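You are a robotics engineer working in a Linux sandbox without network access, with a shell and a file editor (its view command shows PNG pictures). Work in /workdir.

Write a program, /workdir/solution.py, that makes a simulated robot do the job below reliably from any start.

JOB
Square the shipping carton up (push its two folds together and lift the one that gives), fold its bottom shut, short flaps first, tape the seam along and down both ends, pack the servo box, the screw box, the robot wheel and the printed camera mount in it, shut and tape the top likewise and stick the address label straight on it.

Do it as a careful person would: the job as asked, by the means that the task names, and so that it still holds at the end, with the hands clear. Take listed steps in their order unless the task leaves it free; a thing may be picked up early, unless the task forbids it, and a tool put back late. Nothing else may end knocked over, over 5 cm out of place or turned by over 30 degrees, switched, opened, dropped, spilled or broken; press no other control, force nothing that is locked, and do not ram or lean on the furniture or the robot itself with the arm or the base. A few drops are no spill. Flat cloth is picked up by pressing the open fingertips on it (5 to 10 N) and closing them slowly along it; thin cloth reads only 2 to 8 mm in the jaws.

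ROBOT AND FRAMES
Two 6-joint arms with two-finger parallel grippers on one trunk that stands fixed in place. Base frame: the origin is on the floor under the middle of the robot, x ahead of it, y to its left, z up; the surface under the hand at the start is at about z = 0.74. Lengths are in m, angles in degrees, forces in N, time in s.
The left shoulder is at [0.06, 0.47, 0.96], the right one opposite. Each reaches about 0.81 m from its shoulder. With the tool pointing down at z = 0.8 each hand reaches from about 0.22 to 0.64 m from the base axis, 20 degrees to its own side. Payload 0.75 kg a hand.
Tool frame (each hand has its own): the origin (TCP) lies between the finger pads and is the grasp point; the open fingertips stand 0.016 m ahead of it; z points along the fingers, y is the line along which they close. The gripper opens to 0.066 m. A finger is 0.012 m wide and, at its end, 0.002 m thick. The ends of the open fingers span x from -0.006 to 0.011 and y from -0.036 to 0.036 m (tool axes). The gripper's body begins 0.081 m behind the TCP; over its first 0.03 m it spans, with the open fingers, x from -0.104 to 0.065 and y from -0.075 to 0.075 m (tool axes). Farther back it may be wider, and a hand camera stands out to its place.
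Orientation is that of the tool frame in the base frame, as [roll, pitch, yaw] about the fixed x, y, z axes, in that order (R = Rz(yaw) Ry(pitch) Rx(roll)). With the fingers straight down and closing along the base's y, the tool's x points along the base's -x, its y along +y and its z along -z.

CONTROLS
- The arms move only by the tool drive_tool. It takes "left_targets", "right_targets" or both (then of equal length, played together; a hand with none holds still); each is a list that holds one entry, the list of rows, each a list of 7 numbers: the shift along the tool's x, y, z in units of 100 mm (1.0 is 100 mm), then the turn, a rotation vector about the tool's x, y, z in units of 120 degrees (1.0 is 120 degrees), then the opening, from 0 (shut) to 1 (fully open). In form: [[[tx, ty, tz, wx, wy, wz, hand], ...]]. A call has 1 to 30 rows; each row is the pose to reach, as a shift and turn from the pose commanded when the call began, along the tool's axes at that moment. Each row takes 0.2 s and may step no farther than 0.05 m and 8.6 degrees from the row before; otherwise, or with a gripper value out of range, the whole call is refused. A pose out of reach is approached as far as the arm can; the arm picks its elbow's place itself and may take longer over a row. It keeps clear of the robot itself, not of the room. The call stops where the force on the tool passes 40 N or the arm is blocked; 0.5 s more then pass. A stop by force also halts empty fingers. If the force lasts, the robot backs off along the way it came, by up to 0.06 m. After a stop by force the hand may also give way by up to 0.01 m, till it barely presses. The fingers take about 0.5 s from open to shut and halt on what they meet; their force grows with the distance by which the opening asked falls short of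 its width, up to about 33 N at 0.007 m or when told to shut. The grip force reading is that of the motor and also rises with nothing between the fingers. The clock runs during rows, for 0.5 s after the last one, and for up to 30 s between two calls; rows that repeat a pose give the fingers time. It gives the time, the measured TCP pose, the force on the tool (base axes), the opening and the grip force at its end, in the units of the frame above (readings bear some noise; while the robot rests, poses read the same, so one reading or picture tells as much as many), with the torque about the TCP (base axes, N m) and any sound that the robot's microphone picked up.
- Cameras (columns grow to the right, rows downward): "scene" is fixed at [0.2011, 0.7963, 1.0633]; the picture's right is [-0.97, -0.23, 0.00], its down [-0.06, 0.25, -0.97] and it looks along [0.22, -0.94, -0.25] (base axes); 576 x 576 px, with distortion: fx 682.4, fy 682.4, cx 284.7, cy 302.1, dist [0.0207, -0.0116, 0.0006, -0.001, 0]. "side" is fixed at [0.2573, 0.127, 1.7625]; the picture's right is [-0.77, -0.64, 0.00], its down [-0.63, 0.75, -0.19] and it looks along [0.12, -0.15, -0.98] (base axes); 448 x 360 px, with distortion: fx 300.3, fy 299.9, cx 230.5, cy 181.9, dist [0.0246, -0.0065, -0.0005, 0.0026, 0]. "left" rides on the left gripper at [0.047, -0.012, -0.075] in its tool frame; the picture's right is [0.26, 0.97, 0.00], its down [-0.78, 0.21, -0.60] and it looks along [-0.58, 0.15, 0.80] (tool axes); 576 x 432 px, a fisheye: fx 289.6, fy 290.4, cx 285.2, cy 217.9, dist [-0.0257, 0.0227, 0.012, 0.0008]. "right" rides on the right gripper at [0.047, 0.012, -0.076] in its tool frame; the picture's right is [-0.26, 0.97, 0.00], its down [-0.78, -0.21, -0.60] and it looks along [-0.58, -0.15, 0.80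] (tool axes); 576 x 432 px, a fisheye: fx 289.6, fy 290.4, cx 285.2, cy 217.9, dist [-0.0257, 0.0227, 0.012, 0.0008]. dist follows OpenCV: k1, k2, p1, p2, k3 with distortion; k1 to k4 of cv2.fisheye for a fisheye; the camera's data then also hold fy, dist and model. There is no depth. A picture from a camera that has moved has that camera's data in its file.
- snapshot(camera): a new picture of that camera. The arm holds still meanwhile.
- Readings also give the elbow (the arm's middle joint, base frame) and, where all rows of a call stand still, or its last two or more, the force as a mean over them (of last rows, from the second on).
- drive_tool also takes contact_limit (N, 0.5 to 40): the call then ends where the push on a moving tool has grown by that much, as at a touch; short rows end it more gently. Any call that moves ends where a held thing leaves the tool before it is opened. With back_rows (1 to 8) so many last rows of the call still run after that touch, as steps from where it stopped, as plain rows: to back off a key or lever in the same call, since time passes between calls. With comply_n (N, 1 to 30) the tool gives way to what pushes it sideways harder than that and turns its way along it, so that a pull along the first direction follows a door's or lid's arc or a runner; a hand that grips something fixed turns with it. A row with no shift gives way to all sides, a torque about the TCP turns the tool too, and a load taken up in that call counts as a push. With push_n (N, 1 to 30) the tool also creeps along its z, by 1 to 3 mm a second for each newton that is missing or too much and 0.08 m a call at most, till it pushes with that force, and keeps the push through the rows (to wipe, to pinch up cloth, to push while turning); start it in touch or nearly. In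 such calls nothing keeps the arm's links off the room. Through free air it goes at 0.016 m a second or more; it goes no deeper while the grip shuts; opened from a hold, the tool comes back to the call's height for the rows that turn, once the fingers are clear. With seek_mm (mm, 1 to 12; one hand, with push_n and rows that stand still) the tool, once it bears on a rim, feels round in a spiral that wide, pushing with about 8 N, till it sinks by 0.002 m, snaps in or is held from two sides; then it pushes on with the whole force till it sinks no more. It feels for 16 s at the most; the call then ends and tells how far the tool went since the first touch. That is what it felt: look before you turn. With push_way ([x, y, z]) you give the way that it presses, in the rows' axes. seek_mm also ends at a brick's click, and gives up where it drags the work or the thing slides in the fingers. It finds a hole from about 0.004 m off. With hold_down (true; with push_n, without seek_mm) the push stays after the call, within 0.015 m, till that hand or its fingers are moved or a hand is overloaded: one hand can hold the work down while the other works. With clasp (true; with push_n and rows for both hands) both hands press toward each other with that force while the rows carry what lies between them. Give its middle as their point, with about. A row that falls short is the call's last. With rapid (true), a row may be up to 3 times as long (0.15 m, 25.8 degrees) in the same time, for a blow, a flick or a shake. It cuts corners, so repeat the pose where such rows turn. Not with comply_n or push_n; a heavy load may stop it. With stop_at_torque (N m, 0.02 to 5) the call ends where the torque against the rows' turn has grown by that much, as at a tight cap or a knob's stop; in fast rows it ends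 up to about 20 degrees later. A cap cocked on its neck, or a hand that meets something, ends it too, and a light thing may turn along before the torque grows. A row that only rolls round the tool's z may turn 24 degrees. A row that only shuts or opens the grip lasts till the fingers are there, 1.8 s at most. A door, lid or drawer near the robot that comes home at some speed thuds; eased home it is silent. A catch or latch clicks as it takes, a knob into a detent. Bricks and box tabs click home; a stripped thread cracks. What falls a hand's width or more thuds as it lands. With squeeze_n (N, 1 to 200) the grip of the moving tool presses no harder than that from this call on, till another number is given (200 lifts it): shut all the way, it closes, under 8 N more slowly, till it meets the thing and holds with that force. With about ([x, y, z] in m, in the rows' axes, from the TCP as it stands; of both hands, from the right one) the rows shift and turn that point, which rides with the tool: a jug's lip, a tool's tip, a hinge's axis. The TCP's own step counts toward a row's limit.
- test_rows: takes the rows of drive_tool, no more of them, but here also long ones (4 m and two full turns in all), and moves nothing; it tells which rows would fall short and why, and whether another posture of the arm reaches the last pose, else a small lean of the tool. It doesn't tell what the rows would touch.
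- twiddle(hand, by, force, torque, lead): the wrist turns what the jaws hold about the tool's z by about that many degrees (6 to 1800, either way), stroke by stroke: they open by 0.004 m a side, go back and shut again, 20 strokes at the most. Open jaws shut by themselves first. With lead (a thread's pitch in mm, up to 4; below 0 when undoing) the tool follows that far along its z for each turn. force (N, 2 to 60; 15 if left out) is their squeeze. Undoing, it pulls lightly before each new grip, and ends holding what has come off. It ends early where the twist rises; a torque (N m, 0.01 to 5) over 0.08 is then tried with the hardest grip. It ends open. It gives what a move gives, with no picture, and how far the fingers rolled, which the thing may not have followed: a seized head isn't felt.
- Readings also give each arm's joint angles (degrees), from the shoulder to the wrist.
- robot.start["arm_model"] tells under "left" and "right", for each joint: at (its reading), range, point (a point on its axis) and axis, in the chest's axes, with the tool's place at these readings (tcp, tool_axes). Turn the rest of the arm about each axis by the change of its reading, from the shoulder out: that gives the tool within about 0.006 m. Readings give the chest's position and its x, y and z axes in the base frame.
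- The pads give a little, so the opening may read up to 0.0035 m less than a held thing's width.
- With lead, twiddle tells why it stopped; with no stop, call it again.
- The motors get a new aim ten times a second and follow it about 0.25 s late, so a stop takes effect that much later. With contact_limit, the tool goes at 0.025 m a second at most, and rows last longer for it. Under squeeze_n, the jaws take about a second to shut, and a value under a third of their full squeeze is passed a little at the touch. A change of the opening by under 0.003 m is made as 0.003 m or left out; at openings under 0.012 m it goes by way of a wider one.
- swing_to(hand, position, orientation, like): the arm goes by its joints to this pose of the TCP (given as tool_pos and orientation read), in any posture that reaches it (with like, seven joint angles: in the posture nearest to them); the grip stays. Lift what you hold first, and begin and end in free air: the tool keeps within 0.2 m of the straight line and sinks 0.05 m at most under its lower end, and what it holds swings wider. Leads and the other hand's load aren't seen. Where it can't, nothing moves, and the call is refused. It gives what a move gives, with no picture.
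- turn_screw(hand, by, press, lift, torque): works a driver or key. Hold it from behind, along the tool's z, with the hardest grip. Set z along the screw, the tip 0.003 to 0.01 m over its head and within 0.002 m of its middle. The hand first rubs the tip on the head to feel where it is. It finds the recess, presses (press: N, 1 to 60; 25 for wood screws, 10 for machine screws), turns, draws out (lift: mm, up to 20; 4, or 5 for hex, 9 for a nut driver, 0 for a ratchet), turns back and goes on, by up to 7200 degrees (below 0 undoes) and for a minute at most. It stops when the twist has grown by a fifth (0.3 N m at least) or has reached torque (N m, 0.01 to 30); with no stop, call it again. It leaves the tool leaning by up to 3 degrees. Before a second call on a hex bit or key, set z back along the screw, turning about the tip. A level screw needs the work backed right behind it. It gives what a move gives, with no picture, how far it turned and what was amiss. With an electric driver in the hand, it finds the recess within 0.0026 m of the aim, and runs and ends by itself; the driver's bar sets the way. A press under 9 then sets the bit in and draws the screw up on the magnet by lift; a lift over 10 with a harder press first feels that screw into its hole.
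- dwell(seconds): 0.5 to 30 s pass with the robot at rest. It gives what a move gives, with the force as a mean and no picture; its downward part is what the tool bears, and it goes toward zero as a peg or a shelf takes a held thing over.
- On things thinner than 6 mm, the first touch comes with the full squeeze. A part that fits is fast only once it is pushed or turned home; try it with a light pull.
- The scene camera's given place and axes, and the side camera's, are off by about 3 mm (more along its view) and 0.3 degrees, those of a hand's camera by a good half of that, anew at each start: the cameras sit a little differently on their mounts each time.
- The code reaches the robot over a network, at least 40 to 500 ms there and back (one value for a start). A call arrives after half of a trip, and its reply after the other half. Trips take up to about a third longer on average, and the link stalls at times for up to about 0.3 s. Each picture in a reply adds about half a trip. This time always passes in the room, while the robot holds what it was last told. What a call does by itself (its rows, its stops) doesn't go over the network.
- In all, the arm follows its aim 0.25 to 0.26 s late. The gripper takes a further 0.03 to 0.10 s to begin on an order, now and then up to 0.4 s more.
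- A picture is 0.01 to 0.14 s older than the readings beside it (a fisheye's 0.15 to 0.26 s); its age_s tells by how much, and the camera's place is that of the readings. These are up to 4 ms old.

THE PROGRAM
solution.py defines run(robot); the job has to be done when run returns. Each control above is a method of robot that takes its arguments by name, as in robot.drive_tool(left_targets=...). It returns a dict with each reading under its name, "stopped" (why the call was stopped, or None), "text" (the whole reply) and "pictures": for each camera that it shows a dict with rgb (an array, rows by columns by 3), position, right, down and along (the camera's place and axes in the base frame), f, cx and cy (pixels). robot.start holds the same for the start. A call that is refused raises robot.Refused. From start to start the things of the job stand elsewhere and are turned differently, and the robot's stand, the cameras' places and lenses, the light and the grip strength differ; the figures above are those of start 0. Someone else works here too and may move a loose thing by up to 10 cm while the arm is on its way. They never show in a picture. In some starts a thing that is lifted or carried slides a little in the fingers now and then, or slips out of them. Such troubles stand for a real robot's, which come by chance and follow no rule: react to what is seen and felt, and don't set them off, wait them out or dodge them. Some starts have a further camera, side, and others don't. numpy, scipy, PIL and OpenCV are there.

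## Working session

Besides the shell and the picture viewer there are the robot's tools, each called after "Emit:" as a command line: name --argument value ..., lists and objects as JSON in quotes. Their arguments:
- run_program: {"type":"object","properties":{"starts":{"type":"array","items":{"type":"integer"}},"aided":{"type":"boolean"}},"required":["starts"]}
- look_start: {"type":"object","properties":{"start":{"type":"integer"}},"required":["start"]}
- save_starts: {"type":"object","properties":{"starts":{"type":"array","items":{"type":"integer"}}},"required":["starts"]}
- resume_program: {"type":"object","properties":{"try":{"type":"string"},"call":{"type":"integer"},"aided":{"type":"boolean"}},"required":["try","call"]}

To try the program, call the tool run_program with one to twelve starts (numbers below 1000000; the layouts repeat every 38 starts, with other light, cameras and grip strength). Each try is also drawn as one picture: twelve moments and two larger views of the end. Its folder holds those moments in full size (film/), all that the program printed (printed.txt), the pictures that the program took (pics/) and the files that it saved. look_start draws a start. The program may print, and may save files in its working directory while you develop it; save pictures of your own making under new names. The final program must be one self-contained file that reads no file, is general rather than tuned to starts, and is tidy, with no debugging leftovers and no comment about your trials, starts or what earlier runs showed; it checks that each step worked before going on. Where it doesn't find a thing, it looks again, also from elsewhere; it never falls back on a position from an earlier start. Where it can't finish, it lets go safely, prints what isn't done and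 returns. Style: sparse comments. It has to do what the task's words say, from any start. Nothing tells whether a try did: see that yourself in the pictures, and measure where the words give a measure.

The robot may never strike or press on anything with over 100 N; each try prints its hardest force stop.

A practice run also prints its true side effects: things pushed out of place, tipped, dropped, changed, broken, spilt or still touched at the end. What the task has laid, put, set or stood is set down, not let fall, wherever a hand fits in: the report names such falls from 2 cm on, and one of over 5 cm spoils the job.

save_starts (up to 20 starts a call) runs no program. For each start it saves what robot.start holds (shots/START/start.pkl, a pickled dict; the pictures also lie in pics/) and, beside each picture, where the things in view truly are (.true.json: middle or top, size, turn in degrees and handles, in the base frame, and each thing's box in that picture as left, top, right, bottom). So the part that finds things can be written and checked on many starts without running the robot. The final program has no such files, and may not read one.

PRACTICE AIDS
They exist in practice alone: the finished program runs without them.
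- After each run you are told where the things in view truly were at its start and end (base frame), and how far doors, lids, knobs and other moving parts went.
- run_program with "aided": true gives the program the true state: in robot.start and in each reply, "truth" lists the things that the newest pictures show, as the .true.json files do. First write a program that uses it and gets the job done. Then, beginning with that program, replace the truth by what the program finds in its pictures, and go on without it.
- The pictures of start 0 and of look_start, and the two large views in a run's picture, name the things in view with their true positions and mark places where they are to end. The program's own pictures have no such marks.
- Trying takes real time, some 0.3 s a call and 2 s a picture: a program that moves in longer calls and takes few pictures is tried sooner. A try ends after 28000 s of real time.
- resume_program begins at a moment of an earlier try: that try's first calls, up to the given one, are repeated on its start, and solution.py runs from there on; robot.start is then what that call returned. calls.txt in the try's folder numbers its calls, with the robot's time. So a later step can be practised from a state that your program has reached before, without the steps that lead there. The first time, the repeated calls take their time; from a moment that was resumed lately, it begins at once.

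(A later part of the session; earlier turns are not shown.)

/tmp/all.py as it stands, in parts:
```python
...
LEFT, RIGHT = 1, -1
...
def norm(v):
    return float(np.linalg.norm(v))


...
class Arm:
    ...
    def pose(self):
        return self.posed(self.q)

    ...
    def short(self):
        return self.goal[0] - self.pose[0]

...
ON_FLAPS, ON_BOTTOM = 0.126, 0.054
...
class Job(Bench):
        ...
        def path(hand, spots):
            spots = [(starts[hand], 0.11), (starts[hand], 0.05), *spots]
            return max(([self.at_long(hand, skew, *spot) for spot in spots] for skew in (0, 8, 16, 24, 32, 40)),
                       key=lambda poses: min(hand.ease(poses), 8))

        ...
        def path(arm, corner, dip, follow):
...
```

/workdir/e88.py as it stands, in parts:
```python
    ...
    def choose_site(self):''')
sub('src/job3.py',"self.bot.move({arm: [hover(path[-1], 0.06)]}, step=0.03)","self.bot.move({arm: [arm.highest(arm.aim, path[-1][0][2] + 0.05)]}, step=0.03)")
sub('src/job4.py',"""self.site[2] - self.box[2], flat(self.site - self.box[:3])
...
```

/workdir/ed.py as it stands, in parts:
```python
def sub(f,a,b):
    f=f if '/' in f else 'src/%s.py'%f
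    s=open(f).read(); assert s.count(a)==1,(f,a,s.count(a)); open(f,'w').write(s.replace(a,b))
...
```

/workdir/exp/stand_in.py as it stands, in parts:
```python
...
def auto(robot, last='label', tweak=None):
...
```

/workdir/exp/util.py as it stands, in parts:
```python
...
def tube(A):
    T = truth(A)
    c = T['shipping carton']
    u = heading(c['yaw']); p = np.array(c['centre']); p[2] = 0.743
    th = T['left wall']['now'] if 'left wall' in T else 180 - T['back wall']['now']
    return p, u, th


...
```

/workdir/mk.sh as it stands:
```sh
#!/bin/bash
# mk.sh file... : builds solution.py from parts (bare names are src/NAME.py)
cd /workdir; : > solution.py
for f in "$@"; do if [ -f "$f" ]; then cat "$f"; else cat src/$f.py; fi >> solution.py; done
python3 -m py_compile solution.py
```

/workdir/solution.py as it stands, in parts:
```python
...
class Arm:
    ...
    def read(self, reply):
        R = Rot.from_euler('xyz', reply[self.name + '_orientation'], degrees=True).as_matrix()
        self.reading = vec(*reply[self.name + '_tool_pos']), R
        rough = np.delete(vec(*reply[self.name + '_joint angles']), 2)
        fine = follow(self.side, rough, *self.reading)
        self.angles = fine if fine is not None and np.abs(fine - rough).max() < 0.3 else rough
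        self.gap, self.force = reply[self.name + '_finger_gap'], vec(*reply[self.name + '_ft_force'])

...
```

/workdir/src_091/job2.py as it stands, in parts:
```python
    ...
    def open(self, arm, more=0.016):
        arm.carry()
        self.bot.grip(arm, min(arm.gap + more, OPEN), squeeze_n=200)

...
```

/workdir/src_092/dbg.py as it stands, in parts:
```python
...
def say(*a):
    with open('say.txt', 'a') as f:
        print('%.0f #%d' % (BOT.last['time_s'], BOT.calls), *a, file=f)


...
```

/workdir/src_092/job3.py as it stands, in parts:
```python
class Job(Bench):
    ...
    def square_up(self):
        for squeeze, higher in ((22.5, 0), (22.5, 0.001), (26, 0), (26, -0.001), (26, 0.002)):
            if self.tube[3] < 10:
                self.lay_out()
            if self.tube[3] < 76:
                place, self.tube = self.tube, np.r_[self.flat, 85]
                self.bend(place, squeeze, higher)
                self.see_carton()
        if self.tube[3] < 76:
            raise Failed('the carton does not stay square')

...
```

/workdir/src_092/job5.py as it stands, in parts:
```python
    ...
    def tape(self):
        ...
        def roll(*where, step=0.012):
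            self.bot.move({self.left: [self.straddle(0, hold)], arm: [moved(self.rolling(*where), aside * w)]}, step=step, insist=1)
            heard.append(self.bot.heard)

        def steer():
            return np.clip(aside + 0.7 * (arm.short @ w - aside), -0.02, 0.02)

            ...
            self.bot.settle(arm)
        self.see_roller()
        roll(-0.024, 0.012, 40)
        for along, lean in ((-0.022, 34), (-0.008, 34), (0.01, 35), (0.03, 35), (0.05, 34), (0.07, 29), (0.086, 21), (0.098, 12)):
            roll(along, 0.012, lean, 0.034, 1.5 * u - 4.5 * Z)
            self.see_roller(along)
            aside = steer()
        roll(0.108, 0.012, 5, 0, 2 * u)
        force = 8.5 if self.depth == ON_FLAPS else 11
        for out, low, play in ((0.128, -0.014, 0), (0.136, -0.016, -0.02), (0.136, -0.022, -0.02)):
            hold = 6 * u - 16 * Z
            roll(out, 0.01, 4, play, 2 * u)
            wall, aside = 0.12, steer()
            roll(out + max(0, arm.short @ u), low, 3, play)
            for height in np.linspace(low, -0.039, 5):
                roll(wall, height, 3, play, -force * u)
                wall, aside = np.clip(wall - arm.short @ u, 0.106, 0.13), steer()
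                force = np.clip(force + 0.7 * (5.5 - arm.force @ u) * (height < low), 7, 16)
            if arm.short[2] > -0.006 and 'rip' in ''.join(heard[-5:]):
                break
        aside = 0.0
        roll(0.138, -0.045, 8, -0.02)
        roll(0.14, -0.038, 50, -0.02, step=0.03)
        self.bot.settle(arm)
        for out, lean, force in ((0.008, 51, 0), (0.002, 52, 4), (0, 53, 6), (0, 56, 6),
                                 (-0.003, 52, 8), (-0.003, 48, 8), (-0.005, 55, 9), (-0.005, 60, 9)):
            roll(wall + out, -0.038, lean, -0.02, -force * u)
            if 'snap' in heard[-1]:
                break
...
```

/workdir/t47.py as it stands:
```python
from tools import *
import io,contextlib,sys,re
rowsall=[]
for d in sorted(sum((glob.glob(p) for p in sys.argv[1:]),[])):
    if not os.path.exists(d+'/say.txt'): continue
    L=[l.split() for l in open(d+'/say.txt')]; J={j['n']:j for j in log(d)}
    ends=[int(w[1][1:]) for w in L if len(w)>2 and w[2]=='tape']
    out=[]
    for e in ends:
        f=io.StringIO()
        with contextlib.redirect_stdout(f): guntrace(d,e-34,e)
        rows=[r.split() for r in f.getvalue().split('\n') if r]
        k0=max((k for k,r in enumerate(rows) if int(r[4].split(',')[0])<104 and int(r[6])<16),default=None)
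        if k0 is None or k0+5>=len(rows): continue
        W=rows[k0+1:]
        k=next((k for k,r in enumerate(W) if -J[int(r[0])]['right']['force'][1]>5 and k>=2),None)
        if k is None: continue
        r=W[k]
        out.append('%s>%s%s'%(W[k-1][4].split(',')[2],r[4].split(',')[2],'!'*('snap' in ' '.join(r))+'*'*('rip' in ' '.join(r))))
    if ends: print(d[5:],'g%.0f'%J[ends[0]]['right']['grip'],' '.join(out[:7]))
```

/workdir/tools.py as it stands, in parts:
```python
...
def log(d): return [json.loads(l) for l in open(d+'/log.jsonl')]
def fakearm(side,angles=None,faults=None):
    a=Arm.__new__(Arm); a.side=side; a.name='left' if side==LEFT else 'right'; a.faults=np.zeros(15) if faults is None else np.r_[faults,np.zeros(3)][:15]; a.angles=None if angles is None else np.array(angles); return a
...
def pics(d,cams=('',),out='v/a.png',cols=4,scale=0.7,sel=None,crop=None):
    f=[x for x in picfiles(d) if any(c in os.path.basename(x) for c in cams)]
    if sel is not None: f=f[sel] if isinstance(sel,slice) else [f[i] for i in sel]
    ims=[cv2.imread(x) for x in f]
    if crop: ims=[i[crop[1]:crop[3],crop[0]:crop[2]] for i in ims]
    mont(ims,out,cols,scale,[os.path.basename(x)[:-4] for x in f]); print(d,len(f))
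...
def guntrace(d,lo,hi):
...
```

```bash
cd /workdir && cat > e95.py <<'EOF'
from ed import *
sub('src/job5.py','''        force = 8.5 if self.depth == ON_FLAPS else 11
        for out, low, play in ((0.128, -0.014, 0), (0.136, -0.016, -0.02), (0.136, -0.022, -0.02)):
            hold = 6 * u - 16 * Z
            roll(out, 0.01, 4, play, 2 * u)
            wall, aside = 0.12, steer()
            roll(out + max(0, arm.short @ u), low, 3, play)
            for height in np.linspace(low, -0.039, 5):
                roll(wall, height, 3, play, -force * u)
                wall, aside = np.clip(wall - arm.short @ u, 0.106, 0.13), steer()
                force = np.clip(force + 0.7 * (5.5 - arm.force @ u) * (height < low), 7, 16)
            if arm.short[2] > -0.006 and 'rip' in ''.join(heard[-5:]):
                break
''','''        force, low, hold = 8.5 if self.depth == ON_FLAPS else 11, -0.005, 6 * u - 16 * Z
        for out in (0.128, 0.136, 0.136):
            roll(out, max(0.01, low + 0.015), 4, 0, 2 * u)
            wall, aside = 0.12, steer()
            roll(out + max(0, arm.short @ u), low, 3)
            for height in np.linspace(low, -0.039, 6):
                roll(wall, height, 3, 0, -force * u)
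                wall, aside = np.clip(wall - arm.short @ u, 0.106, 0.13), steer()
                force = np.clip(force + 0.7 * (5.5 - arm.force @ u) * (height < low), 7, 16)
            sounds, on_top = ''.join(heard[-6:]), arm.short[2] < -0.006
            if 'rip' in sounds and 'snap' not in sounds and not on_top:
                break
            low += -0.009 if on_top else 0.008 * (low < 0)  # the strip snaps if the drooping gun meets the wall too low
''')
sub('src/job3.py','''            if self.tube[3] < 76:
                place''','''            if self.tube[3] < 66:
                place''')
sub('src/job3.py','''        if self.tube[3] < 76:
            raise''','''        if self.tube[3] < 66:
            raise''')
EOF
cat ed.py; python3 e95.py; diff -r src src_092 | head -50
cat > t50.py <<'EOF'
from tools import *
import sys
for d in sorted(sum((glob.glob(p) for p in sys.argv[1:]),[])):
    if not os.path.exists(d+'/log.jsonl'): continue
    last={}; tcp=[]; out=[]
    for j in log(d):
        tcp.append([fakearm(s,j[n]['angles'],j[n]['faults']).pose[0] for s,n in ((LEFT,'left'),(RIGHT,'right'))])
        for t in j['truth'] or []:
            if 'centre' not in t or 'flap' in t['name'] or 'wall' in t['name']: continue
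            c=np.array(t['centre'])
            if t['name'] in last:
                c0,k0=last[t['name']]
                if norm(c-c0)>0.015:
                    P=np.array(tcp[max(k0-1,0):]).reshape(-1,3); near=min(np.linalg.norm(P-c0,axis=1).min(),np.linalg.norm(P-c,axis=1).min())
                    if near>(0.2 if 'carton' in t['name'] or 'gun' in t['name'] else 0.07) and abs(c[2]-c0[2])<0.003: out.append('%s #%d t%.0f %.0fmm near%.0f'%(t['name'],j['n'],j['t'],norm(c-c0)*1000,near*1000))
            last[t['name']]=c,len(tcp)-1
    if out: print(d[5:],out[:3])
EOF
python3 t50.py 'runs/08[2478]*' 'runs/090*' 'runs/094*'
```

```text
def sub(f,a,b):
    f=f if '/' in f else 'src/%s.py'%f
    s=open(f).read(); assert s.count(a)==1,(f,a,s.count(a)); open(f,'w').write(s.replace(a,b))
def cut(f,a,b,new):
    f=f if '/' in f else 'src/%s.py'%f
    s=open(f).read(); i=s.index(a); j=s.index(b,i) if b else len(s); open(f,'w').write(s[:i]+new+s[j:])
diff -r src/job3.py src_092/job3.py
77c77
<             if self.tube[3] < 66:
---
>             if self.tube[3] < 76:
81c81
<         if self.tube[3] < 66:
---
>         if self.tube[3] < 76:
diff -r src/job5.py src_092/job5.py
151,153c151,154
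<         force, low, hold = 8.5 if self.depth == ON_FLAPS else 11, -0.005, 6 * u - 16 * Z
<         for out in (0.128, 0.136, 0.136):
<             roll(out, max(0.01, low + 0.015), 4, 0, 2 * u)
---
>         force = 8.5 if self.depth == ON_FLAPS else 11
>         for out, low, play in ((0.128, -0.014, 0), (0.136, -0.016, -0.02), (0.136, -0.022, -0.02)):
>             hold = 6 * u - 16 * Z
>             roll(out, 0.01, 4, play, 2 * u)
155,157c156,158
<             roll(out + max(0, arm.short @ u), low, 3)
<             for height in np.linspace(low, -0.039, 6):
<                 roll(wall, height, 3, 0, -force * u)
---
>             roll(out + max(0, arm.short @ u), low, 3, play)
>             for height in np.linspace(low, -0.039, 5):
>                 roll(wall, height, 3, play, -force * u)
160,161c161
<             sounds, on_top = ''.join(heard[-6:]), arm.short[2] < -0.006
<             if 'rip' in sounds and 'snap' not in sounds and not on_top:
---
>             if arm.short[2] > -0.006 and 'rip' in ''.join(heard[-5:]):
163d162
<             low += -0.009 if on_top else 0.008 * (low < 0)  # the strip snaps if the drooping gun meets the wall too low
082_start23 ['servo box #135 t258 18mm near236', 'servo box #137 t261 17mm near228', 'servo box #157 t300 16mm near232']
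082_start29 ['servo box #630 t971 50mm near76']
082_start31 ['robot wheel #812 t1415 17mm near86']
082_start35 ['printed camera mount #736 t1258 15mm near115']
084_start16 ['servo box #805 t1206 63mm near111', 'screw box #805 t1206 59mm near105', 'robot wheel #805 t1206 52mm near110']
084_start18 ['servo box #788 t1219 83mm near113', 'screw box #788 t1219 82mm near106', 'robot wheel #788 t1219 71mm near110']
084_start22 ['servo box #20 t28 29mm near77']
084_start36 ['robot wheel #56 t104 44mm near72', 'robot wheel #944 t1547 16mm near191', 'printed camera mount #944 t1547 15mm near197']
084_start61 ['robot wheel #897 t1269 16mm near191', 'robot wheel #903 t1275 16mm near160', 'printed camera mount #903 t1275 17mm near148']
084_start66 ['servo box #811 t1543 17mm near110', 'screw box #811 t1543 15mm near142']
084_start67 ['servo box #858 t1472 31mm near120', 'screw box #858 t1472 32mm near130', 'robot wheel #858 t1472 41mm near129']
084_start71 ['screw box #810 t1241 15mm near144']
084_start72 ['screw box #535 t762 28mm near83']
084_start8 ['robot wheel #1038 t1478 17mm near86', 'printed camera mount #1038 t1478 15mm near104']
087_start109 ['servo box #845 t1368 31mm near124', 'screw box #845 t1368 31mm near104', 'robot wheel #845 t1368 27mm near121']
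087_start30 ['address label #427 t609 22mm near197', 'robot wheel #977 t1420 16mm near85', 'servo box #1101 t1588 23mm near101']
087_start77 ['servo box #1328 t1971 17mm near103']
087_start78 ['servo box #905 t1512 17mm near140', 'screw box #905 t1512 18mm near181', 'robot wheel #905 t1512 17mm near191']
087_start81 ['motor plug #414 t605 50mm near383', 'motor plug #415 t605 50mm near383', 'motor plug #415 t605 50mm near383']
087_start84 ['robot wheel #1007 t1570 15mm near117', 'robot wheel #1031 t1608 18mm near85']
087_start86 ['servo box #653 t981 16mm near116', 'printed camera mount #1066 t1625 15mm near114']
088_start114 ['robot wheel #1020 t1652 15mm near87']
088_start122 ['printed camera mount #1067 t1768 17mm near104']
088_start132 ['shipping carton #45 t89 33mm near246']
088_start135 ['robot wheel #943 t1586 16mm near92', 'printed camera mount #943 t1586 16mm near109', 'printed camera mount #1094 t1841 16mm near98']
088_start142 ['servo box #1012 t1617 18mm near176', 'screw box #1012 t1617 18mm near167', 'robot wheel #1012 t1617 18mm near188']
088_start144 ['servo box #934 t1373 20mm near142', 'screw box #934 t1373 20mm near130', 'robot wheel #934 t1373 17mm near152']
090_start158 ['servo box #1044 t1735 23mm near102', 'printed camera mount #1044 t1735 19mm near100']
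090_start161 ['servo box #995 t1549 18mm near182', 'screw box #995 t1549 19mm near190', 'robot wheel #995 t1549 18mm near195']
090_start164 ['robot wheel #983 t1523 15mm near86']
090_start165 ['robot wheel #899 t1271 15mm near118', 'servo box #1035 t1467 17mm near102']
090_start166 ['robot wheel #1000 t1426 15mm near114', 'robot wheel #1028 t1464 17mm near82', 'printed camera mount #1028 t1464 17mm near99']
090_start169 ['robot wheel #1100 t1544 15mm near84', 'printed camera mount #1100 t1544 16mm near102', 'servo box #1205 t1698 17mm near103']
090_start176 ['address label #86 t120 16mm near78', 'address label #87 t122 15mm near71', 'address label #128 t182 17mm near71']
090_start178 ['servo box #1396 t2210 19mm near104', 'printed camera mount #1396 t2210 17mm near99']
```

```bash
cd /workdir; cat exp/r2.py; python3 ck.py 94 219; python3 ck.py 94 218; cat > exp/r2.py <<'EOF'


def run(robot):
    auto(robot, 'sealed')
EOF
./b.sh exp/stand_in.py exp/r2.py && python3 -c "import ast;ast.parse(open('solution.py').read())"; cat src/main_dev.py
```

```text
def run(robot):
    global TRIES
    TRIES = 1
    auto(robot, 'label')
survey #16 16 19.4 | square #96 96 136.9 | stood #110 110 158.8 | folded #220 220 325.3 | tape1 #309 309 422.4 | tape2 #385 385 504.4 | tape3 #460 460 585.1 | tape4 #579 579 725.9 | failed_sealed #579 579 725.9 | survey #16 16 19.1 | square #98 98 149.9 | stood #110 110 169.5 | folded #237 237 364.1 | tape1 #323 323 460.0 | tape2 #437 437 599.4 | tape3 #512 512 681.8 | tape4 #585 585 762.5 | failed_sealed #585 585 762.5 | 

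def _wrap(cls, name, after=None):
    old = getattr(cls, name)
    def new(self, *a, **k):
        r = old(self, *a, **k)
        say(name, *(after(self, r, *a) if after else ()))
        return r
    setattr(cls, name, new)


_best_fit = best_fit
def best_fit(*a, **k):
    f = _best_fit(*a, **k)
    say('fit', iv(f.x * np.r_[1000, 1000, np.ones(len(f.x) - 2)]), 'share %.2f' % f.share, *state())
    return f


_move = Robot.move
def _moved(self, ways, *a, **k):
    r = _move(self, ways, *a, **k)
    self.moved = list(ways)
    if self.heard.strip() and not self.loud: say('~', self.heard.strip()[7:], gun_state(JOB).split('ro')[-1])
    if getattr(self, 'loud', False) and not k.get('spin') == 8: hands('')
    return r
Robot.move = _moved


def stages(job, todo, ck=None):
    import traceback
    if ck: restore(job, '/workdir/runs/%s/ck_%s.pkl' % ck)
    for name, step in todo:
        for k in range(TRIES):
            try:
                if k: job.let_go(); job.review()
                step()
                mark(job, name)
                break
            except Exception as e:
                say('FAILED', repr(e), *[l.strip()[20:] for l in traceback.format_exc().split('\n') if 'line' in l][-4:] * (not isinstance(e, Failed) or 'reach [' in repr(e) or 'way of' in repr(e) or 'slipped' in repr(e)))
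                if k == 0: mark(job, 'failed_' + name)
                if k + 1 == TRIES or not isinstance(e, Failed): return print('FAILED', repr(e))
    job.let_go()


TRIES = 6


def true_rim(job):
    top, u, w = job.rim(); c = truth().get('shipping carton')
    if not c: return top, u, w
    u = heading(c['yaw']) * np.sign(heading(c['yaw']) @ u); w = np.cross(Z, u); f = np.array(c['centre'])
    return f + w * 0.0769 * np.sign((top - f) @ w) + TALL / 2 * Z, u, w


def gun_state(job):
    from scipy.optimize import least_squares
    g = truth().get('red tape gun')
    if not g or not job.right.weight: return ''
    p, R = job.right.pose
    c, h, H = np.array(g['centre']), np.array(g['handles'][0]), np.column_stack([Z, Y, -X])
    def held(x):
        G = R @ turn(Y, x[2]) @ turn(X, x[3]) @ H
        return p - G @ (GUN_GRIP + vec(x[0], 0, x[1])) + R[:, 1] * x[4], G
    def res(x):
        o, G = held(x)
        return np.r_[(o - c) / 0.001, (o + G @ vec(-0.094, -0.018, 0) - h) / 0.001, x / vec(0.02, 0.02, 20, 20, 0.003)]
    G = held(least_squares(res, np.zeros(5), x_scale=[0.01, 0.01, 5, 5, 0.01]).x)[1]
    ro = c + G @ vec(0.141, -0.05, 0); top, u, w = true_rim(job); B = np.column_stack([u, w, Z]); g = B.T @ G
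    return 'n %s/%s ro %s phi %.0f/%.0f' % (iv(R.T @ (ro - p) * 1000), iv(job.right.nose * 1000), iv((ro - top - 0.003 * Z) @ B * 1000), math.degrees(math.atan2(-g[2, 0], -g[0, 0])), math.degrees(math.asin(g[2, 2])))


_hands = hands
def hands(tag=''):
    _hands(tag + ' ' + (gun_state(JOB) if 'JOB' in globals() else ''))
_jinit = Job.__init__
def _jstart(self, robot):
    _jinit(self, robot)
    global JOB
    JOB = self
Job.__init__ = _jstart
for _n in ('fold_short', 'bend_long', 'crease', 'fold_long', 'hold_shut', 'take_gun', 'lay_gun', 'tape', 'stand', 'spread', 'tip_over'):
    _wrap(Job, _n, lambda s, r, *a: state())
_wrap(Job, 'lower', lambda s, r, *a: (a[0], r, iv(s.right.short * 1000), iv(s.box * np.r_[1000, 1000, np.ones(6)]), *state()))
_least = least_tape
def least_tape(*a):
    r = _least(*a); say('least_tape %.2f' % r); return r
_tape = Job.tape
def _taping(self):
    truth(['scene']); r = _tape(self); truth(['scene']); return r
Job.tape = _taping
_see_roller = Job.see_roller
def _sr(self, *a):
    r = _see_roller(self, *a)
    if not r: say('NO ROLLER', a)
    truth(['scene'] * 0)
    return r
Job.see_roller = _sr
def label_state():
    T = truth(['scene']); l, c = T.get('address label'), T.get('shipping carton')
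    if not l or not c: return (l and iv(np.array(l['centre']) * 1000),)
    top, u, w = true_rim(JOB)
    return 'label', iv((np.array(l['centre']) - top) @ np.column_stack([u, w, Z]) * 1000), 'yaw %.0f' % wrap(l['yaw'] - c['yaw'] - 90, 180), l['foot_top_z']
for _n in ('take_label', 'lay_label', 'smooth_label'):
    _wrap(Job, _n, lambda s, r, *a: (r, *label_state()))
for _n in ('bend', 'drag', 'nudge', 'search'):
    _wrap(Job, _n, lambda s, r, *a: ())
def item_state(s, r, arm, name, grasp, *a):
    t = truth().get(name.replace('camera', 'printed camera'))
    return arm.name[0], name[:5], r, grasp[:2], iv(s.items[name] * (1000, 1000, 1)), t and iv(np.array(t['centre']) * 1000)
for _n in ('pick', 'shift'):
    _wrap(Job, _n, item_state)
def gun_truth():
    g = truth().get('red tape gun')
    return g and '%s %.0f tilt %s' % (iv(np.array(g['centre']) * 1000), g['yaw'], g.get('tilt'))
_fallen = find_fallen
def find_fallen(shots):
    r = _fallen(shots); say('fallen', r if r is None else iv(r * (1000, 1000, 1, 1)), 'true', gun_truth()); return r
for _n in ('topple', 'retrieve_gun'):
    _wrap(Job, _n, lambda s, r, *a: (gun_truth(),))
```

Emit:
resume_program --try "094_start219" --call 220 --aided true

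```text
start 219: the program ran to its end; ended at 587 s after 224 calls; force stops 0; side effects: none; picture: runs/095_start219/film.png
truly, at the start (base frame, m): shipping carton middle [0.525, -0.13, 0.742], turned -95.0 degrees; servo box middle [0.338, 0.002, 0.754], turned -65.0 degrees; shipping carton inside top [0.48, -0.126, 0.818], turned -95.0 degrees; screw box middle [0.338, 0.174, 0.756], turned -71.0 degrees; robot wheel middle [0.467, 0.047, 0.751], turned -75.0 degrees; printed camera mount middle [0.531, 0.23, 0.757], turned 23.0 degrees; address label middle [0.591, 0.093, 0.815], turned -108.0 degrees; shipping carton left bottom flap middle [0.443, -0.092, 0.748], turned to 0.0 degrees (shut 90.0, open 0.0); shipping carton front bottom flap middle [0.436, -0.122, 0.742], turned to 0.0 degrees (shut 90.0, open 0.0); shipping carton back bottom flap middle [0.422, -0.271, 0.751], turned to 0.0 degrees (shut 90.0, open 0.0); shipping carton right bottom flap middle [0.424, -0.302, 0.744], turned to -0.0 degrees (shut 90.0, open 0.0); shipping carton left wall middle [0.528, -0.1, 0.748], turned to 2.0 degrees (shut 90.0, open 0.0); shipping carton back wall middle [0.511, -0.28, 0.751], turned to 178.0 degrees (shut 90.0, open 0.0); label feeder middle [0.616, 0.085, 0.777], turned -108.0 degrees; shipping carton left top flap middle [0.612, -0.108, 0.748], turned to 0.0 degrees (shut 90.0, open 0.0); shipping carton front top flap middle [0.613, -0.139, 0.742], turned to 0.0 degrees (shut 90.0, open 0.0)
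truly, at the end (base frame, m): shipping carton middle [0.462, -0.151, 0.866], turned 86.0 degrees; servo box middle [0.407, 0.259, 0.754], turned 179.0 degrees; shipping carton inside top [0.386, -0.145, 0.911], turned 86.0 degrees; screw box middle [0.338, 0.174, 0.756], turned -71.0 degrees; robot wheel middle [0.49, 0.157, 0.751], turned -75.0 degrees; printed camera mount middle [0.531, 0.23, 0.757], turned 23.0 degrees; address label middle [0.591, 0.093, 0.815], turned -108.0 degrees; shipping carton left bottom flap middle [0.381, -0.213, 0.913], turned to 90.0 degrees (shut 90.0, open 0.0); shipping carton left wall middle [0.377, -0.251, 0.866], turned to 89.5 degrees (shut 90.0, open 0.0); shipping carton back bottom flap middle [0.347, -0.141, 0.917], turned to 90.3 degrees (shut 90.0, open 0.0); shipping carton front bottom flap middle [0.424, -0.148, 0.917], turned to 90.3 degrees (shut 90.0, open 0.0); shipping carton back wall middle [0.309, -0.138, 0.866], turned to 90.5 degrees (shut 90.0, open 0.0); shipping carton left top flap middle [0.377, -0.251, 0.782], turned to -0.0 degrees (shut 90.0, open 0.0); shipping carton right bottom flap middle [0.39, -0.076, 0.913], turned to 90.0 degrees (shut 90.0, open 0.0); shipping carton back top flap middle [0.308, -0.138, 0.778], turned to -1.0 degrees (shut 90.0, open 0.0); shipping carton front top flap middle [0.461, -0.151, 0.778], turned to 1.9 degrees (shut 90.0, open 0.0)
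truly, parts that move: shipping carton left bottom flap turns from 90 (shut) to 0 (open) degrees: 0 at the start, 0 to 152.8 on the way, 90 at the end; shipping carton front bottom flap turns from 90 (shut) to 0 (open) degrees: 0 at the start, 0 to 90.3 on the way, 90.3 at the end; shipping carton back bottom flap turns from 90 (shut) to 0 (open) degrees: 0 at the start, -6.4 to 90.3 on the way, 90.3 at the end; shipping carton right bottom flap turns from 90 (shut) to 0 (open) degrees: -0 at the start, -0.4 to 151.7 on the way, 90 at the end; shipping carton left wall turns from 90 (shut) to 0 (open) degrees: 2 at the start, 2 to 135 on the way, 89.5 at the end; shipping carton back wall turns from 90 (shut) to 0 (open) degrees: 178 at the start, 45 to 178 on the way, 90.5 at the end; shipping carton left top flap turns from 90 (shut) to 0 (open) degrees: 0 at the start, 0 to 0 on the way, -0 at the end; shipping carton front top flap turns from 90 (shut) to 0 (open) degrees: 0 at the start, -1.2 to 8.9 on the way, 1.9 at the end
```

```bash
cd /workdir; ls runs | tail -2; grep -E "least|MARK|FAIL|STOP" runs/095_start219/say.txt | cut -c1-140; python3 t47.py 'runs/095*'; python3 -c "
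from tools import *
d='runs/095_start219'
L=[l.split() for l in open(d+'/say.txt')]
for e in [int(w[1][1:]) for w in L if len(w)>2 and w[2]=='tape']: guntrace(d,e-19,e-7); print()
"
```

```text
094_start219
095_start219
332 #228 least_tape -0.00
332 #228 least_tape -0.01
431 #317 least_tape -0.00
431 #317 least_tape 0.35
572 #436 least_tape 0.47
572 #436 least_tape 0.33
572 #436 MARK sealed
095_start219 g20 -35>-34* -37>-36*
287 n 7,-11,234 ro 99,3,10 phi 13 sh -1,-2,-6 box 301,-136,866 rip
289 n 7,-36,233 ro 110,1,9 phi 6 sh -3,-1,-2 box 301,-136,866 
290 n 7,-60,230 ro 135,-3,-20 phi 11 sh -3,1,1 box 301,-136,866 
291 n 6,-60,230 ro 133,-2,-35 phi 10 sh -2,1,1 box 301,-136,866 
292 n 6,-61,230 ro 122,-2,-34 phi 10 sh 1,0,-1 box 301,-136,866 rip
293 n 7,-63,229 ro 123,-2,-42 phi 11 sh 0,0,-1 box 301,-136,866 
294 n 7,-63,230 ro 122,-7,-50 phi 11 sh 0,2,0 box 301,-136,866 
295 n 7,-62,230 ro 122,-5,-57 phi 11 sh 0,1,0 box 301,-136,866 
296 n 5,-62,230 ro 122,-2,-64 phi 11 sh 0,0,0 box 301,-136,866 
297 n 6,-61,230 ro 122,-2,-70 phi 11 sh 0,0,0 box 301,-136,866 
298 n 6,-64,229 ro 144,0,-57 phi 11 sh -2,0,0 box 301,-136,866 

406 n 1,-35,235 ro 103,-1,10 phi 5 sh 0,-1,-1 box 463,-150,866 
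407 n 2,-61,230 ro 130,-4,-23 phi 12 sh 0,-1,0 box 463,-151,866 
408 n 1,-62,231 ro 129,-2,-37 phi 11 sh -1,-1,0 box 463,-151,866 
409 n 1,-62,231 ro 120,-5,-36 phi 11 sh 0,0,-1 box 463,-151,866 rip
410 n 0,-63,230 ro 121,-1,-44 phi 11 sh 0,0,0 box 463,-151,866 rip
411 n 0,-64,230 ro 122,-2,-52 phi 11 sh 0,1,0 box 463,-151,866 
412 n 1,-62,230 ro 121,-2,-57 phi 11 sh 0,-1,0 box 463,-151,866 
413 n 1,-63,231 ro 121,-2,-65 phi 11 sh 0,-1,0 box 463,-151,866 
414 n -1,-63,230 ro 121,-1,-74 phi 11 sh 1,-1,0 box 463,-151,866 
415 n -1,-63,230 ro 137,1,-57 phi 11 sh 0,-1,-1 box 462,-151,866 
416 n 0,-64,231 ro 146,-2,-48 phi 53 sh 1,1,2 box 462,-151,866 
417 n -1,-67,230 ro 147,1,-45 phi 53 sh 0,-1,-1 box 462,-151,866 
```

```bash
cd /workdir && python3 -c "
from tools import *
pics('runs/095_start219',sel=slice(-4,None),cols=2,scale=0.9)
"; grep -n "def least_tape" -A22 src/scene.py
```

```text
runs/095_start219 4
123:def least_tape(shots, top, way, across):
124-    """By how much the worst stretch of half a seam and its tail is more orange than the card beside it, in its best view."""
125-    stretches = [(top + k * way, way, Z) for k in (0.01, 0.03, 0.05, 0.07, 0.09)]
126-    stretches += [(top + 0.1085 * way - k * Z, Z, way) for k in (0.02, 0.04)]
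127-    lanes, contrasts = vec(-0.046, -0.038, -0.014, -0.008, 0.008, 0.014, 0.038, 0.046), []
128-    for middle, along, normal in stretches:
129-        points = middle + lanes[:, None, None] * across + np.linspace(-0.006, 0.006, 5)[:, None] * along
130-        views = [shot.at(shot.a - shot.b, px).mean(1) for shot in shots
131-                 if shot.inside(px := shot.project(points)).all() and unit(shot.eye - middle) @ normal > 0.2]
132-        contrasts.append(max((np.median(view[2:6]) - np.median(view[[0, 1, 6, 7]]) for view in views), default=0))
133-    return min(contrasts)
```

View /workdir/v/a.png

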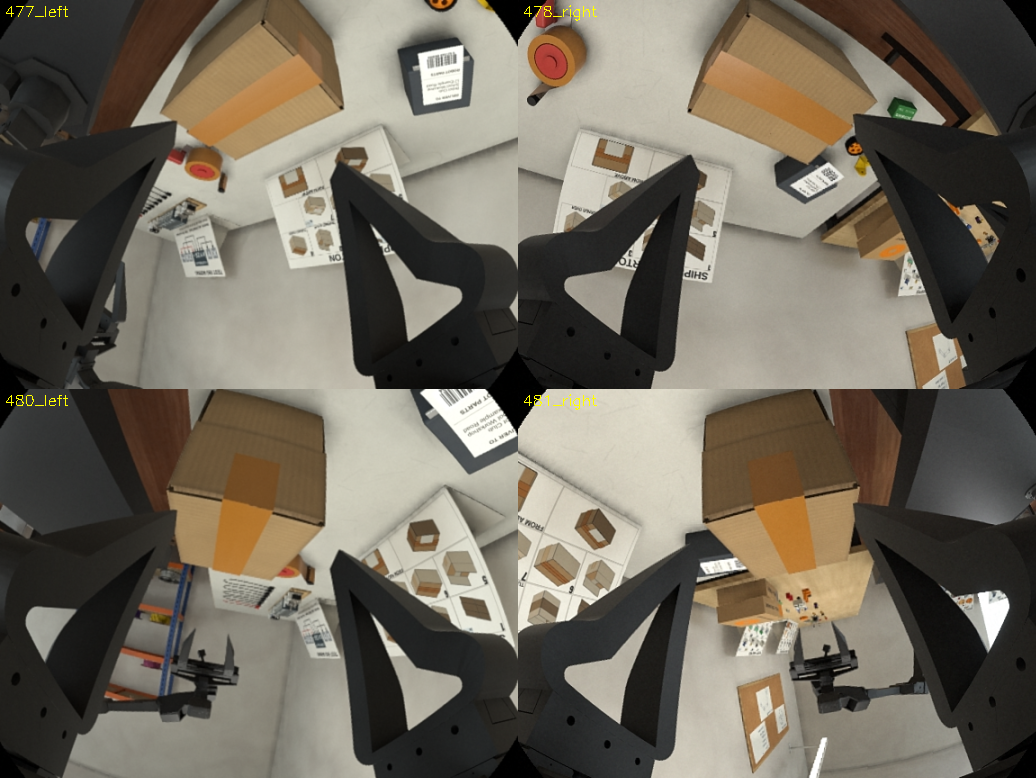

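```bash
cd /workdir && ./mk.sh kin cam bot see shapes scene room plan src/job*.py main && python3 -c "import ast;ast.parse(open('solution.py').read())" && diff solution.py sol_092.py | grep -c '^[<>]' && cp solution.py sol_096.py && rm -rf src_096 && cp -r src src_096 && wc -l solution.py && grep -n "open(\|truth\|say(" solution.py; df -h /workdir | tail -1
```

```text
21
2270 solution.py
/dev/vda        252G   13G   69G  16% /
```

Emit:
run_program --starts '[224,225,226,227,228,229,230,231,232,233,234,235]'

```text
start 224: the program ran to its end; ended at 1699 s after 1186 calls; force stops 0; side effects: none; picture: runs/096_start224/film.png
truly, at the start (base frame, m): shipping carton middle [0.453, -0.079, 0.742], turned -82.0 degrees; servo box middle [0.524, 0.274, 0.754], turned 38.0 degrees; shipping carton inside top [0.409, -0.085, 0.818], turned -82.0 degrees; screw box middle [0.322, 0.117, 0.756], turned 132.0 degrees; robot wheel middle [0.449, 0.119, 0.751], turned 175.0 degrees; printed camera mount middle [0.414, 0.196, 0.757], turned 147.0 degrees; address label middle [0.548, 0.142, 0.815], turned -110.0 degrees; shipping carton left bottom flap middle [0.365, -0.061, 0.748], turned to 0.0 degrees (shut 90.0, open 0.0); shipping carton front bottom flap middle [0.365, -0.092, 0.742], turned to 0.0 degrees (shut 90.0, open 0.0); shipping carton back bottom flap middle [0.386, -0.24, 0.751], turned to 0.0 degrees (shut 90.0, open 0.0); label feeder middle [0.573, 0.133, 0.777], turned -110.0 degrees; shipping carton left wall middle [0.449, -0.049, 0.748], turned to 2.0 degrees (shut 90.0, open 0.0); shipping carton right bottom flap middle [0.394, -0.269, 0.744], turned to -0.0 degrees (shut 90.0, open 0.0); shipping carton back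 wall middle [0.474, -0.228, 0.751], turned to 178.0 degrees (shut 90.0, open 0.0); shipping carton left top flap middle [0.533, -0.038, 0.748], turned to 0.0 degrees (shut 90.0, open 0.0); shipping carton right wall middle [0.478, -0.258, 0.744], turned to 2.0 degrees (shut 90.0, open 0.0)
truly, at the end (base frame, m): shipping carton middle [0.456, -0.142, 0.792], turned -98.0 degrees; servo box middle [0.339, -0.168, 0.761], turned 85.0 degrees; screw box middle [0.415, -0.149, 0.762], turned -95.0 degrees; robot wheel middle [0.418, -0.091, 0.758], turned 112.0 degrees; printed camera mount middle [0.347, -0.091, 0.765], turned 173.0 degrees; address label middle [0.348, -0.131, 0.845], turned 173.0 degrees; shipping carton right top flap middle [0.37, -0.201, 0.839], turned to 90.0 degrees (shut 90.0, open 0.0); shipping carton right wall middle [0.365, -0.239, 0.792], turned to 89.0 degrees (shut 90.0, open 0.0); shipping carton back top flap middle [0.341, -0.129, 0.843], turned to 90.2 degrees (shut 90.0, open 0.0); shipping carton front top flap middle [0.418, -0.137, 0.843], turned to 90.3 degrees (shut 90.0, open 0.0); shipping carton back wall middle [0.304, -0.123, 0.792], turned to 91.0 degrees (shut 90.0, open 0.0); red tape gun middle [0.489, -0.432, 0.769], turned -6.0 degrees; shipping carton left top flap middle [0.39, -0.065, 0.839], turned to 90.0 degrees (shut 90.0, open 0.0); shipping carton back bottom flap middle [0.341, -0.129, 0.742], turned to 90.0 degrees (shut 90.0, open 0.0); shipping carton front bottom flap middle [0.418, -0.137, 0.742], turned to 90.0 degrees (shut 90.0, open 0.0); shipping carton left wall middle [0.395, -0.027, 0.792], turned to 89.0 degrees (shut 90.0, open 0.0)
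truly, parts that move: shipping carton left bottom flap turns from 90 (shut) to 0 (open) degrees: 0 at the start, 0 to 154.8 on the way, 89.7 at the end; shipping carton front bottom flap turns from 90 (shut) to 0 (open) degrees: 0 at the start, 0 to 90.3 on the way, 90 at the end; shipping carton back bottom flap turns from 90 (shut) to 0 (open) degrees: 0 at the start, -10.4 to 90.3 on the way, 90 at the end; shipping carton left wall turns from 90 (shut) to 0 (open) degrees: 2 at the start, 2 to 135 on the way, 89 at the end; shipping carton right bottom flap turns from 90 (shut) to 0 (open) degrees: -0 at the start, -0.2 to 152.1 on the way, 89.7 at the end; shipping carton back wall turns from 90 (shut) to 0 (open) degrees: 178 at the start, 45 to 178 on the way, 91 at the end; shipping carton left top flap turns from 90 (shut) to 0 (open) degrees: 0 at the start, 0 to 150.7 on the way, 90 at the end; shipping carton right wall turns from 90 (shut) to 0 (open) degrees: 2 at the start, 2 to 135 on the way, 89 at the end

start 225: the program ran to its end; ended at 1583 s after 1140 calls; force stops 0; side effects: none; picture: runs/096_start225/film.png
truly, at the start (base frame, m): shipping carton middle [0.384, -0.148, 0.742], turned -100.0 degrees; servo box middle [0.29, 0.068, 0.754], turned -8.0 degrees; shipping carton inside top [0.34, -0.14, 0.818], turned -100.0 degrees; screw box middle [0.278, 0.29, 0.756], turned -15.0 degrees; robot wheel middle [0.4, 0.069, 0.751], turned -34.0 degrees; printed camera mount middle [0.444, 0.245, 0.757], turned 135.0 degrees; address label middle [0.589, 0.08, 0.815], turned -71.0 degrees; shipping carton left bottom flap middle [0.306, -0.104, 0.748], turned to 0.0 degrees (shut 90.0, open 0.0); shipping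 carton front bottom flap middle [0.297, -0.133, 0.742], turned to 0.0 degrees (shut 90.0, open 0.0); shipping carton left wall middle [0.389, -0.119, 0.748], turned to 2.0 degrees (shut 90.0, open 0.0); shipping carton back bottom flap middle [0.271, -0.28, 0.751], turned to 0.0 degrees (shut 90.0, open 0.0); shipping carton back wall middle [0.358, -0.296, 0.751], turned to 178.0 degrees (shut 90.0, open 0.0); shipping carton right bottom flap middle [0.269, -0.311, 0.744], turned to -0.0 degrees (shut 90.0, open 0.0); shipping carton left top flap middle [0.473, -0.133, 0.748], turned to 0.0 degrees (shut 90.0, open 0.0); shipping carton right wall middle [0.353, -0.326, 0.744], turned to 2.0 degrees (shut 90.0, open 0.0); shipping carton front top flap middle [0.472, -0.164, 0.742], turned to 0.0 degrees (shut 90.0, open 0.0)
truly, at the end (base frame, m): shipping carton middle [0.429, -0.121, 0.792], turned -95.0 degrees; servo box middle [0.311, -0.153, 0.761], turned 88.0 degrees; shipping carton inside top [0.353, -0.114, 0.748], turned -95.0 degrees; screw box middle [0.388, -0.125, 0.761], turned 83.0 degrees; printed camera mount middle [0.317, -0.075, 0.765], turned -7.0 degrees; address label middle [0.318, -0.11, 0.845], turned 174.0 degrees; shipping carton right top flap middle [0.347, -0.182, 0.839], turned to 90.0 degrees (shut 90.0, open 0.0); shipping carton right wall middle [0.343, -0.22, 0.792], turned to 90.5 degrees (shut 90.0, open 0.0); shipping carton back top flap middle [0.314, -0.109, 0.843], turned to 90.2 degrees (shut 90.0, open 0.0); shipping carton front top flap middle [0.391, -0.118, 0.843], turned to 90.3 degrees (shut 90.0, open 0.0); red tape gun middle [0.442, -0.52, 0.769], turned -7.0 degrees; shipping carton back wall middle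 [0.276, -0.105, 0.792], turned to 89.5 degrees (shut 90.0, open 0.0); shipping carton left top flap middle [0.359, -0.045, 0.839], turned to 90.0 degrees (shut 90.0, open 0.0); shipping carton back bottom flap middle [0.314, -0.109, 0.742], turned to 90.0 degrees (shut 90.0, open 0.0); shipping carton front bottom flap middle [0.391, -0.118, 0.742], turned to 90.0 degrees (shut 90.0, open 0.0); shipping carton left wall middle [0.363, -0.007, 0.792], turned to 90.5 degrees (shut 90.0, open 0.0)
truly, parts that move: shipping carton left bottom flap turns from 90 (shut) to 0 (open) degrees: 0 at the start, 0 to 150.5 on the way, 89.7 at the end; shipping carton front bottom flap turns from 90 (shut) to 0 (open) degrees: 0 at the start, 0 to 90.3 on the way, 90 at the end; shipping carton left wall turns from 90 (shut) to 0 (open) degrees: 2 at the start, 2 to 135 on the way, 90.5 at the end; shipping carton back bottom flap turns from 90 (shut) to 0 (open) degrees: 0 at the start, -9.3 to 90.3 on the way, 90 at the end; shipping carton back wall turns from 90 (shut) to 0 (open) degrees: 178 at the start, 45 to 178 on the way, 89.5 at the end; shipping carton right bottom flap turns from 90 (shut) to 0 (open) degrees: -0 at the start, -0.3 to 150.8 on the way, 89.7 at the end; shipping carton left top flap turns from 90 (shut) to 0 (open) degrees: 0 at the start, 0 to 145.2 on the way, 90 at the end; shipping carton right wall turns from 90 (shut) to 0 (open) degrees: 2 at the start, 2 to 135 on the way, 90.5 at the end

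start 226: the program ran to its end; ended at 1736 s after 1192 calls; force stops 0; side effects: none; picture: runs/096_start226/film.png
truly, at the start (base frame, m): shipping carton middle [0.415, -0.225, 0.742], turned -90.0 degrees; servo box middle [0.431, 0.161, 0.754], turned 158.0 degrees; shipping carton inside top [0.37, -0.225, 0.818], turned -90.0 degrees; screw box middle [0.288, 0.16, 0.756], turned -179.0 degrees; robot wheel middle [0.585, -0.142, 0.751], turned -29.0 degrees; printed camera mount middle [0.387, -0.048, 0.757], turned -104.0 degrees; address label middle [0.54, 0.0, 0.815], turned -90.0 degrees; shipping carton back wall middle [0.415, -0.375, 0.751], turned to 178.0 degrees (shut 90.0, open 0.0); shipping carton back top flap middle [0.504, -0.375, 0.751], turned to 0.0 degrees (shut 90.0, open 0.0); shipping carton right wall middle [0.415, -0.405, 0.744], turned to 2.0 degrees (shut 90.0, open 0.0); shipping carton left wall middle [0.415, -0.195, 0.748], turned to 2.0 degrees (shut 90.0, open 0.0); shipping carton back bottom flap middle [0.326, -0.375, 0.751], turned to 0.0 degrees (shut 90.0, open 0.0); shipping carton front top flap middle [0.504, -0.225, 0.742], turned to 0.0 degrees (shut 90.0, open 0.0); shipping carton left top flap middle [0.5, -0.195, 0.748], turned to 0.0 degrees (shut 90.0, open 0.0); shipping carton right bottom flap middle [0.33, -0.405, 0.744], turned to -0.0 degrees (shut 90.0, open 0.0); shipping carton front bottom flap middle [0.326, -0.225, 0.742], turned to 0.0 degrees (shut 90.0, open 0.0)
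truly, at the end (base frame, m): shipping carton middle [0.434, -0.144, 0.792], turned -94.0 degrees; servo box middle [0.319, -0.156, 0.76], turned 81.0 degrees; shipping carton inside top [0.358, -0.14, 0.748], turned -94.0 degrees; screw box middle [0.393, -0.185, 0.763], turned -95.0 degrees; robot wheel middle [0.397, -0.103, 0.758], turned 148.0 degrees; printed camera mount middle [0.326, -0.097, 0.765], turned 175.0 degrees; address label middle [0.329, -0.134, 0.845], turned 176.0 degrees; shipping carton right top flap middle [0.355, -0.207, 0.839], turned to 89.9 degrees (shut 90.0, open 0.0); shipping carton right wall middle [0.351, -0.245, 0.792], turned to 91.3 degrees (shut 90.0, open 0.0); shipping carton back top flap middle [0.319, -0.134, 0.843], turned to 90.2 degrees (shut 90.0, open 0.0); shipping carton front top flap middle [0.396, -0.142, 0.843], turned to 90.3 degrees (shut 90.0, open 0.0); shipping carton back wall middle [0.281, -0.131, 0.792], turned to 88.7 degrees (shut 90.0, open 0.0); shipping carton left top flap middle [0.361, -0.069, 0.838], turned to 91.5 degrees (shut 90.0, open 0.0); shipping carton back bottom flap middle [0.319, -0.134, 0.742], turned to 90.0 degrees (shut 90.0, open 0.0); shipping carton front bottom flap middle [0.396, -0.142, 0.742], turned to 90.0 degrees (shut 90.0, open 0.0); red tape gun middle [0.439, -0.613, 0.769], turned 9.0 degrees
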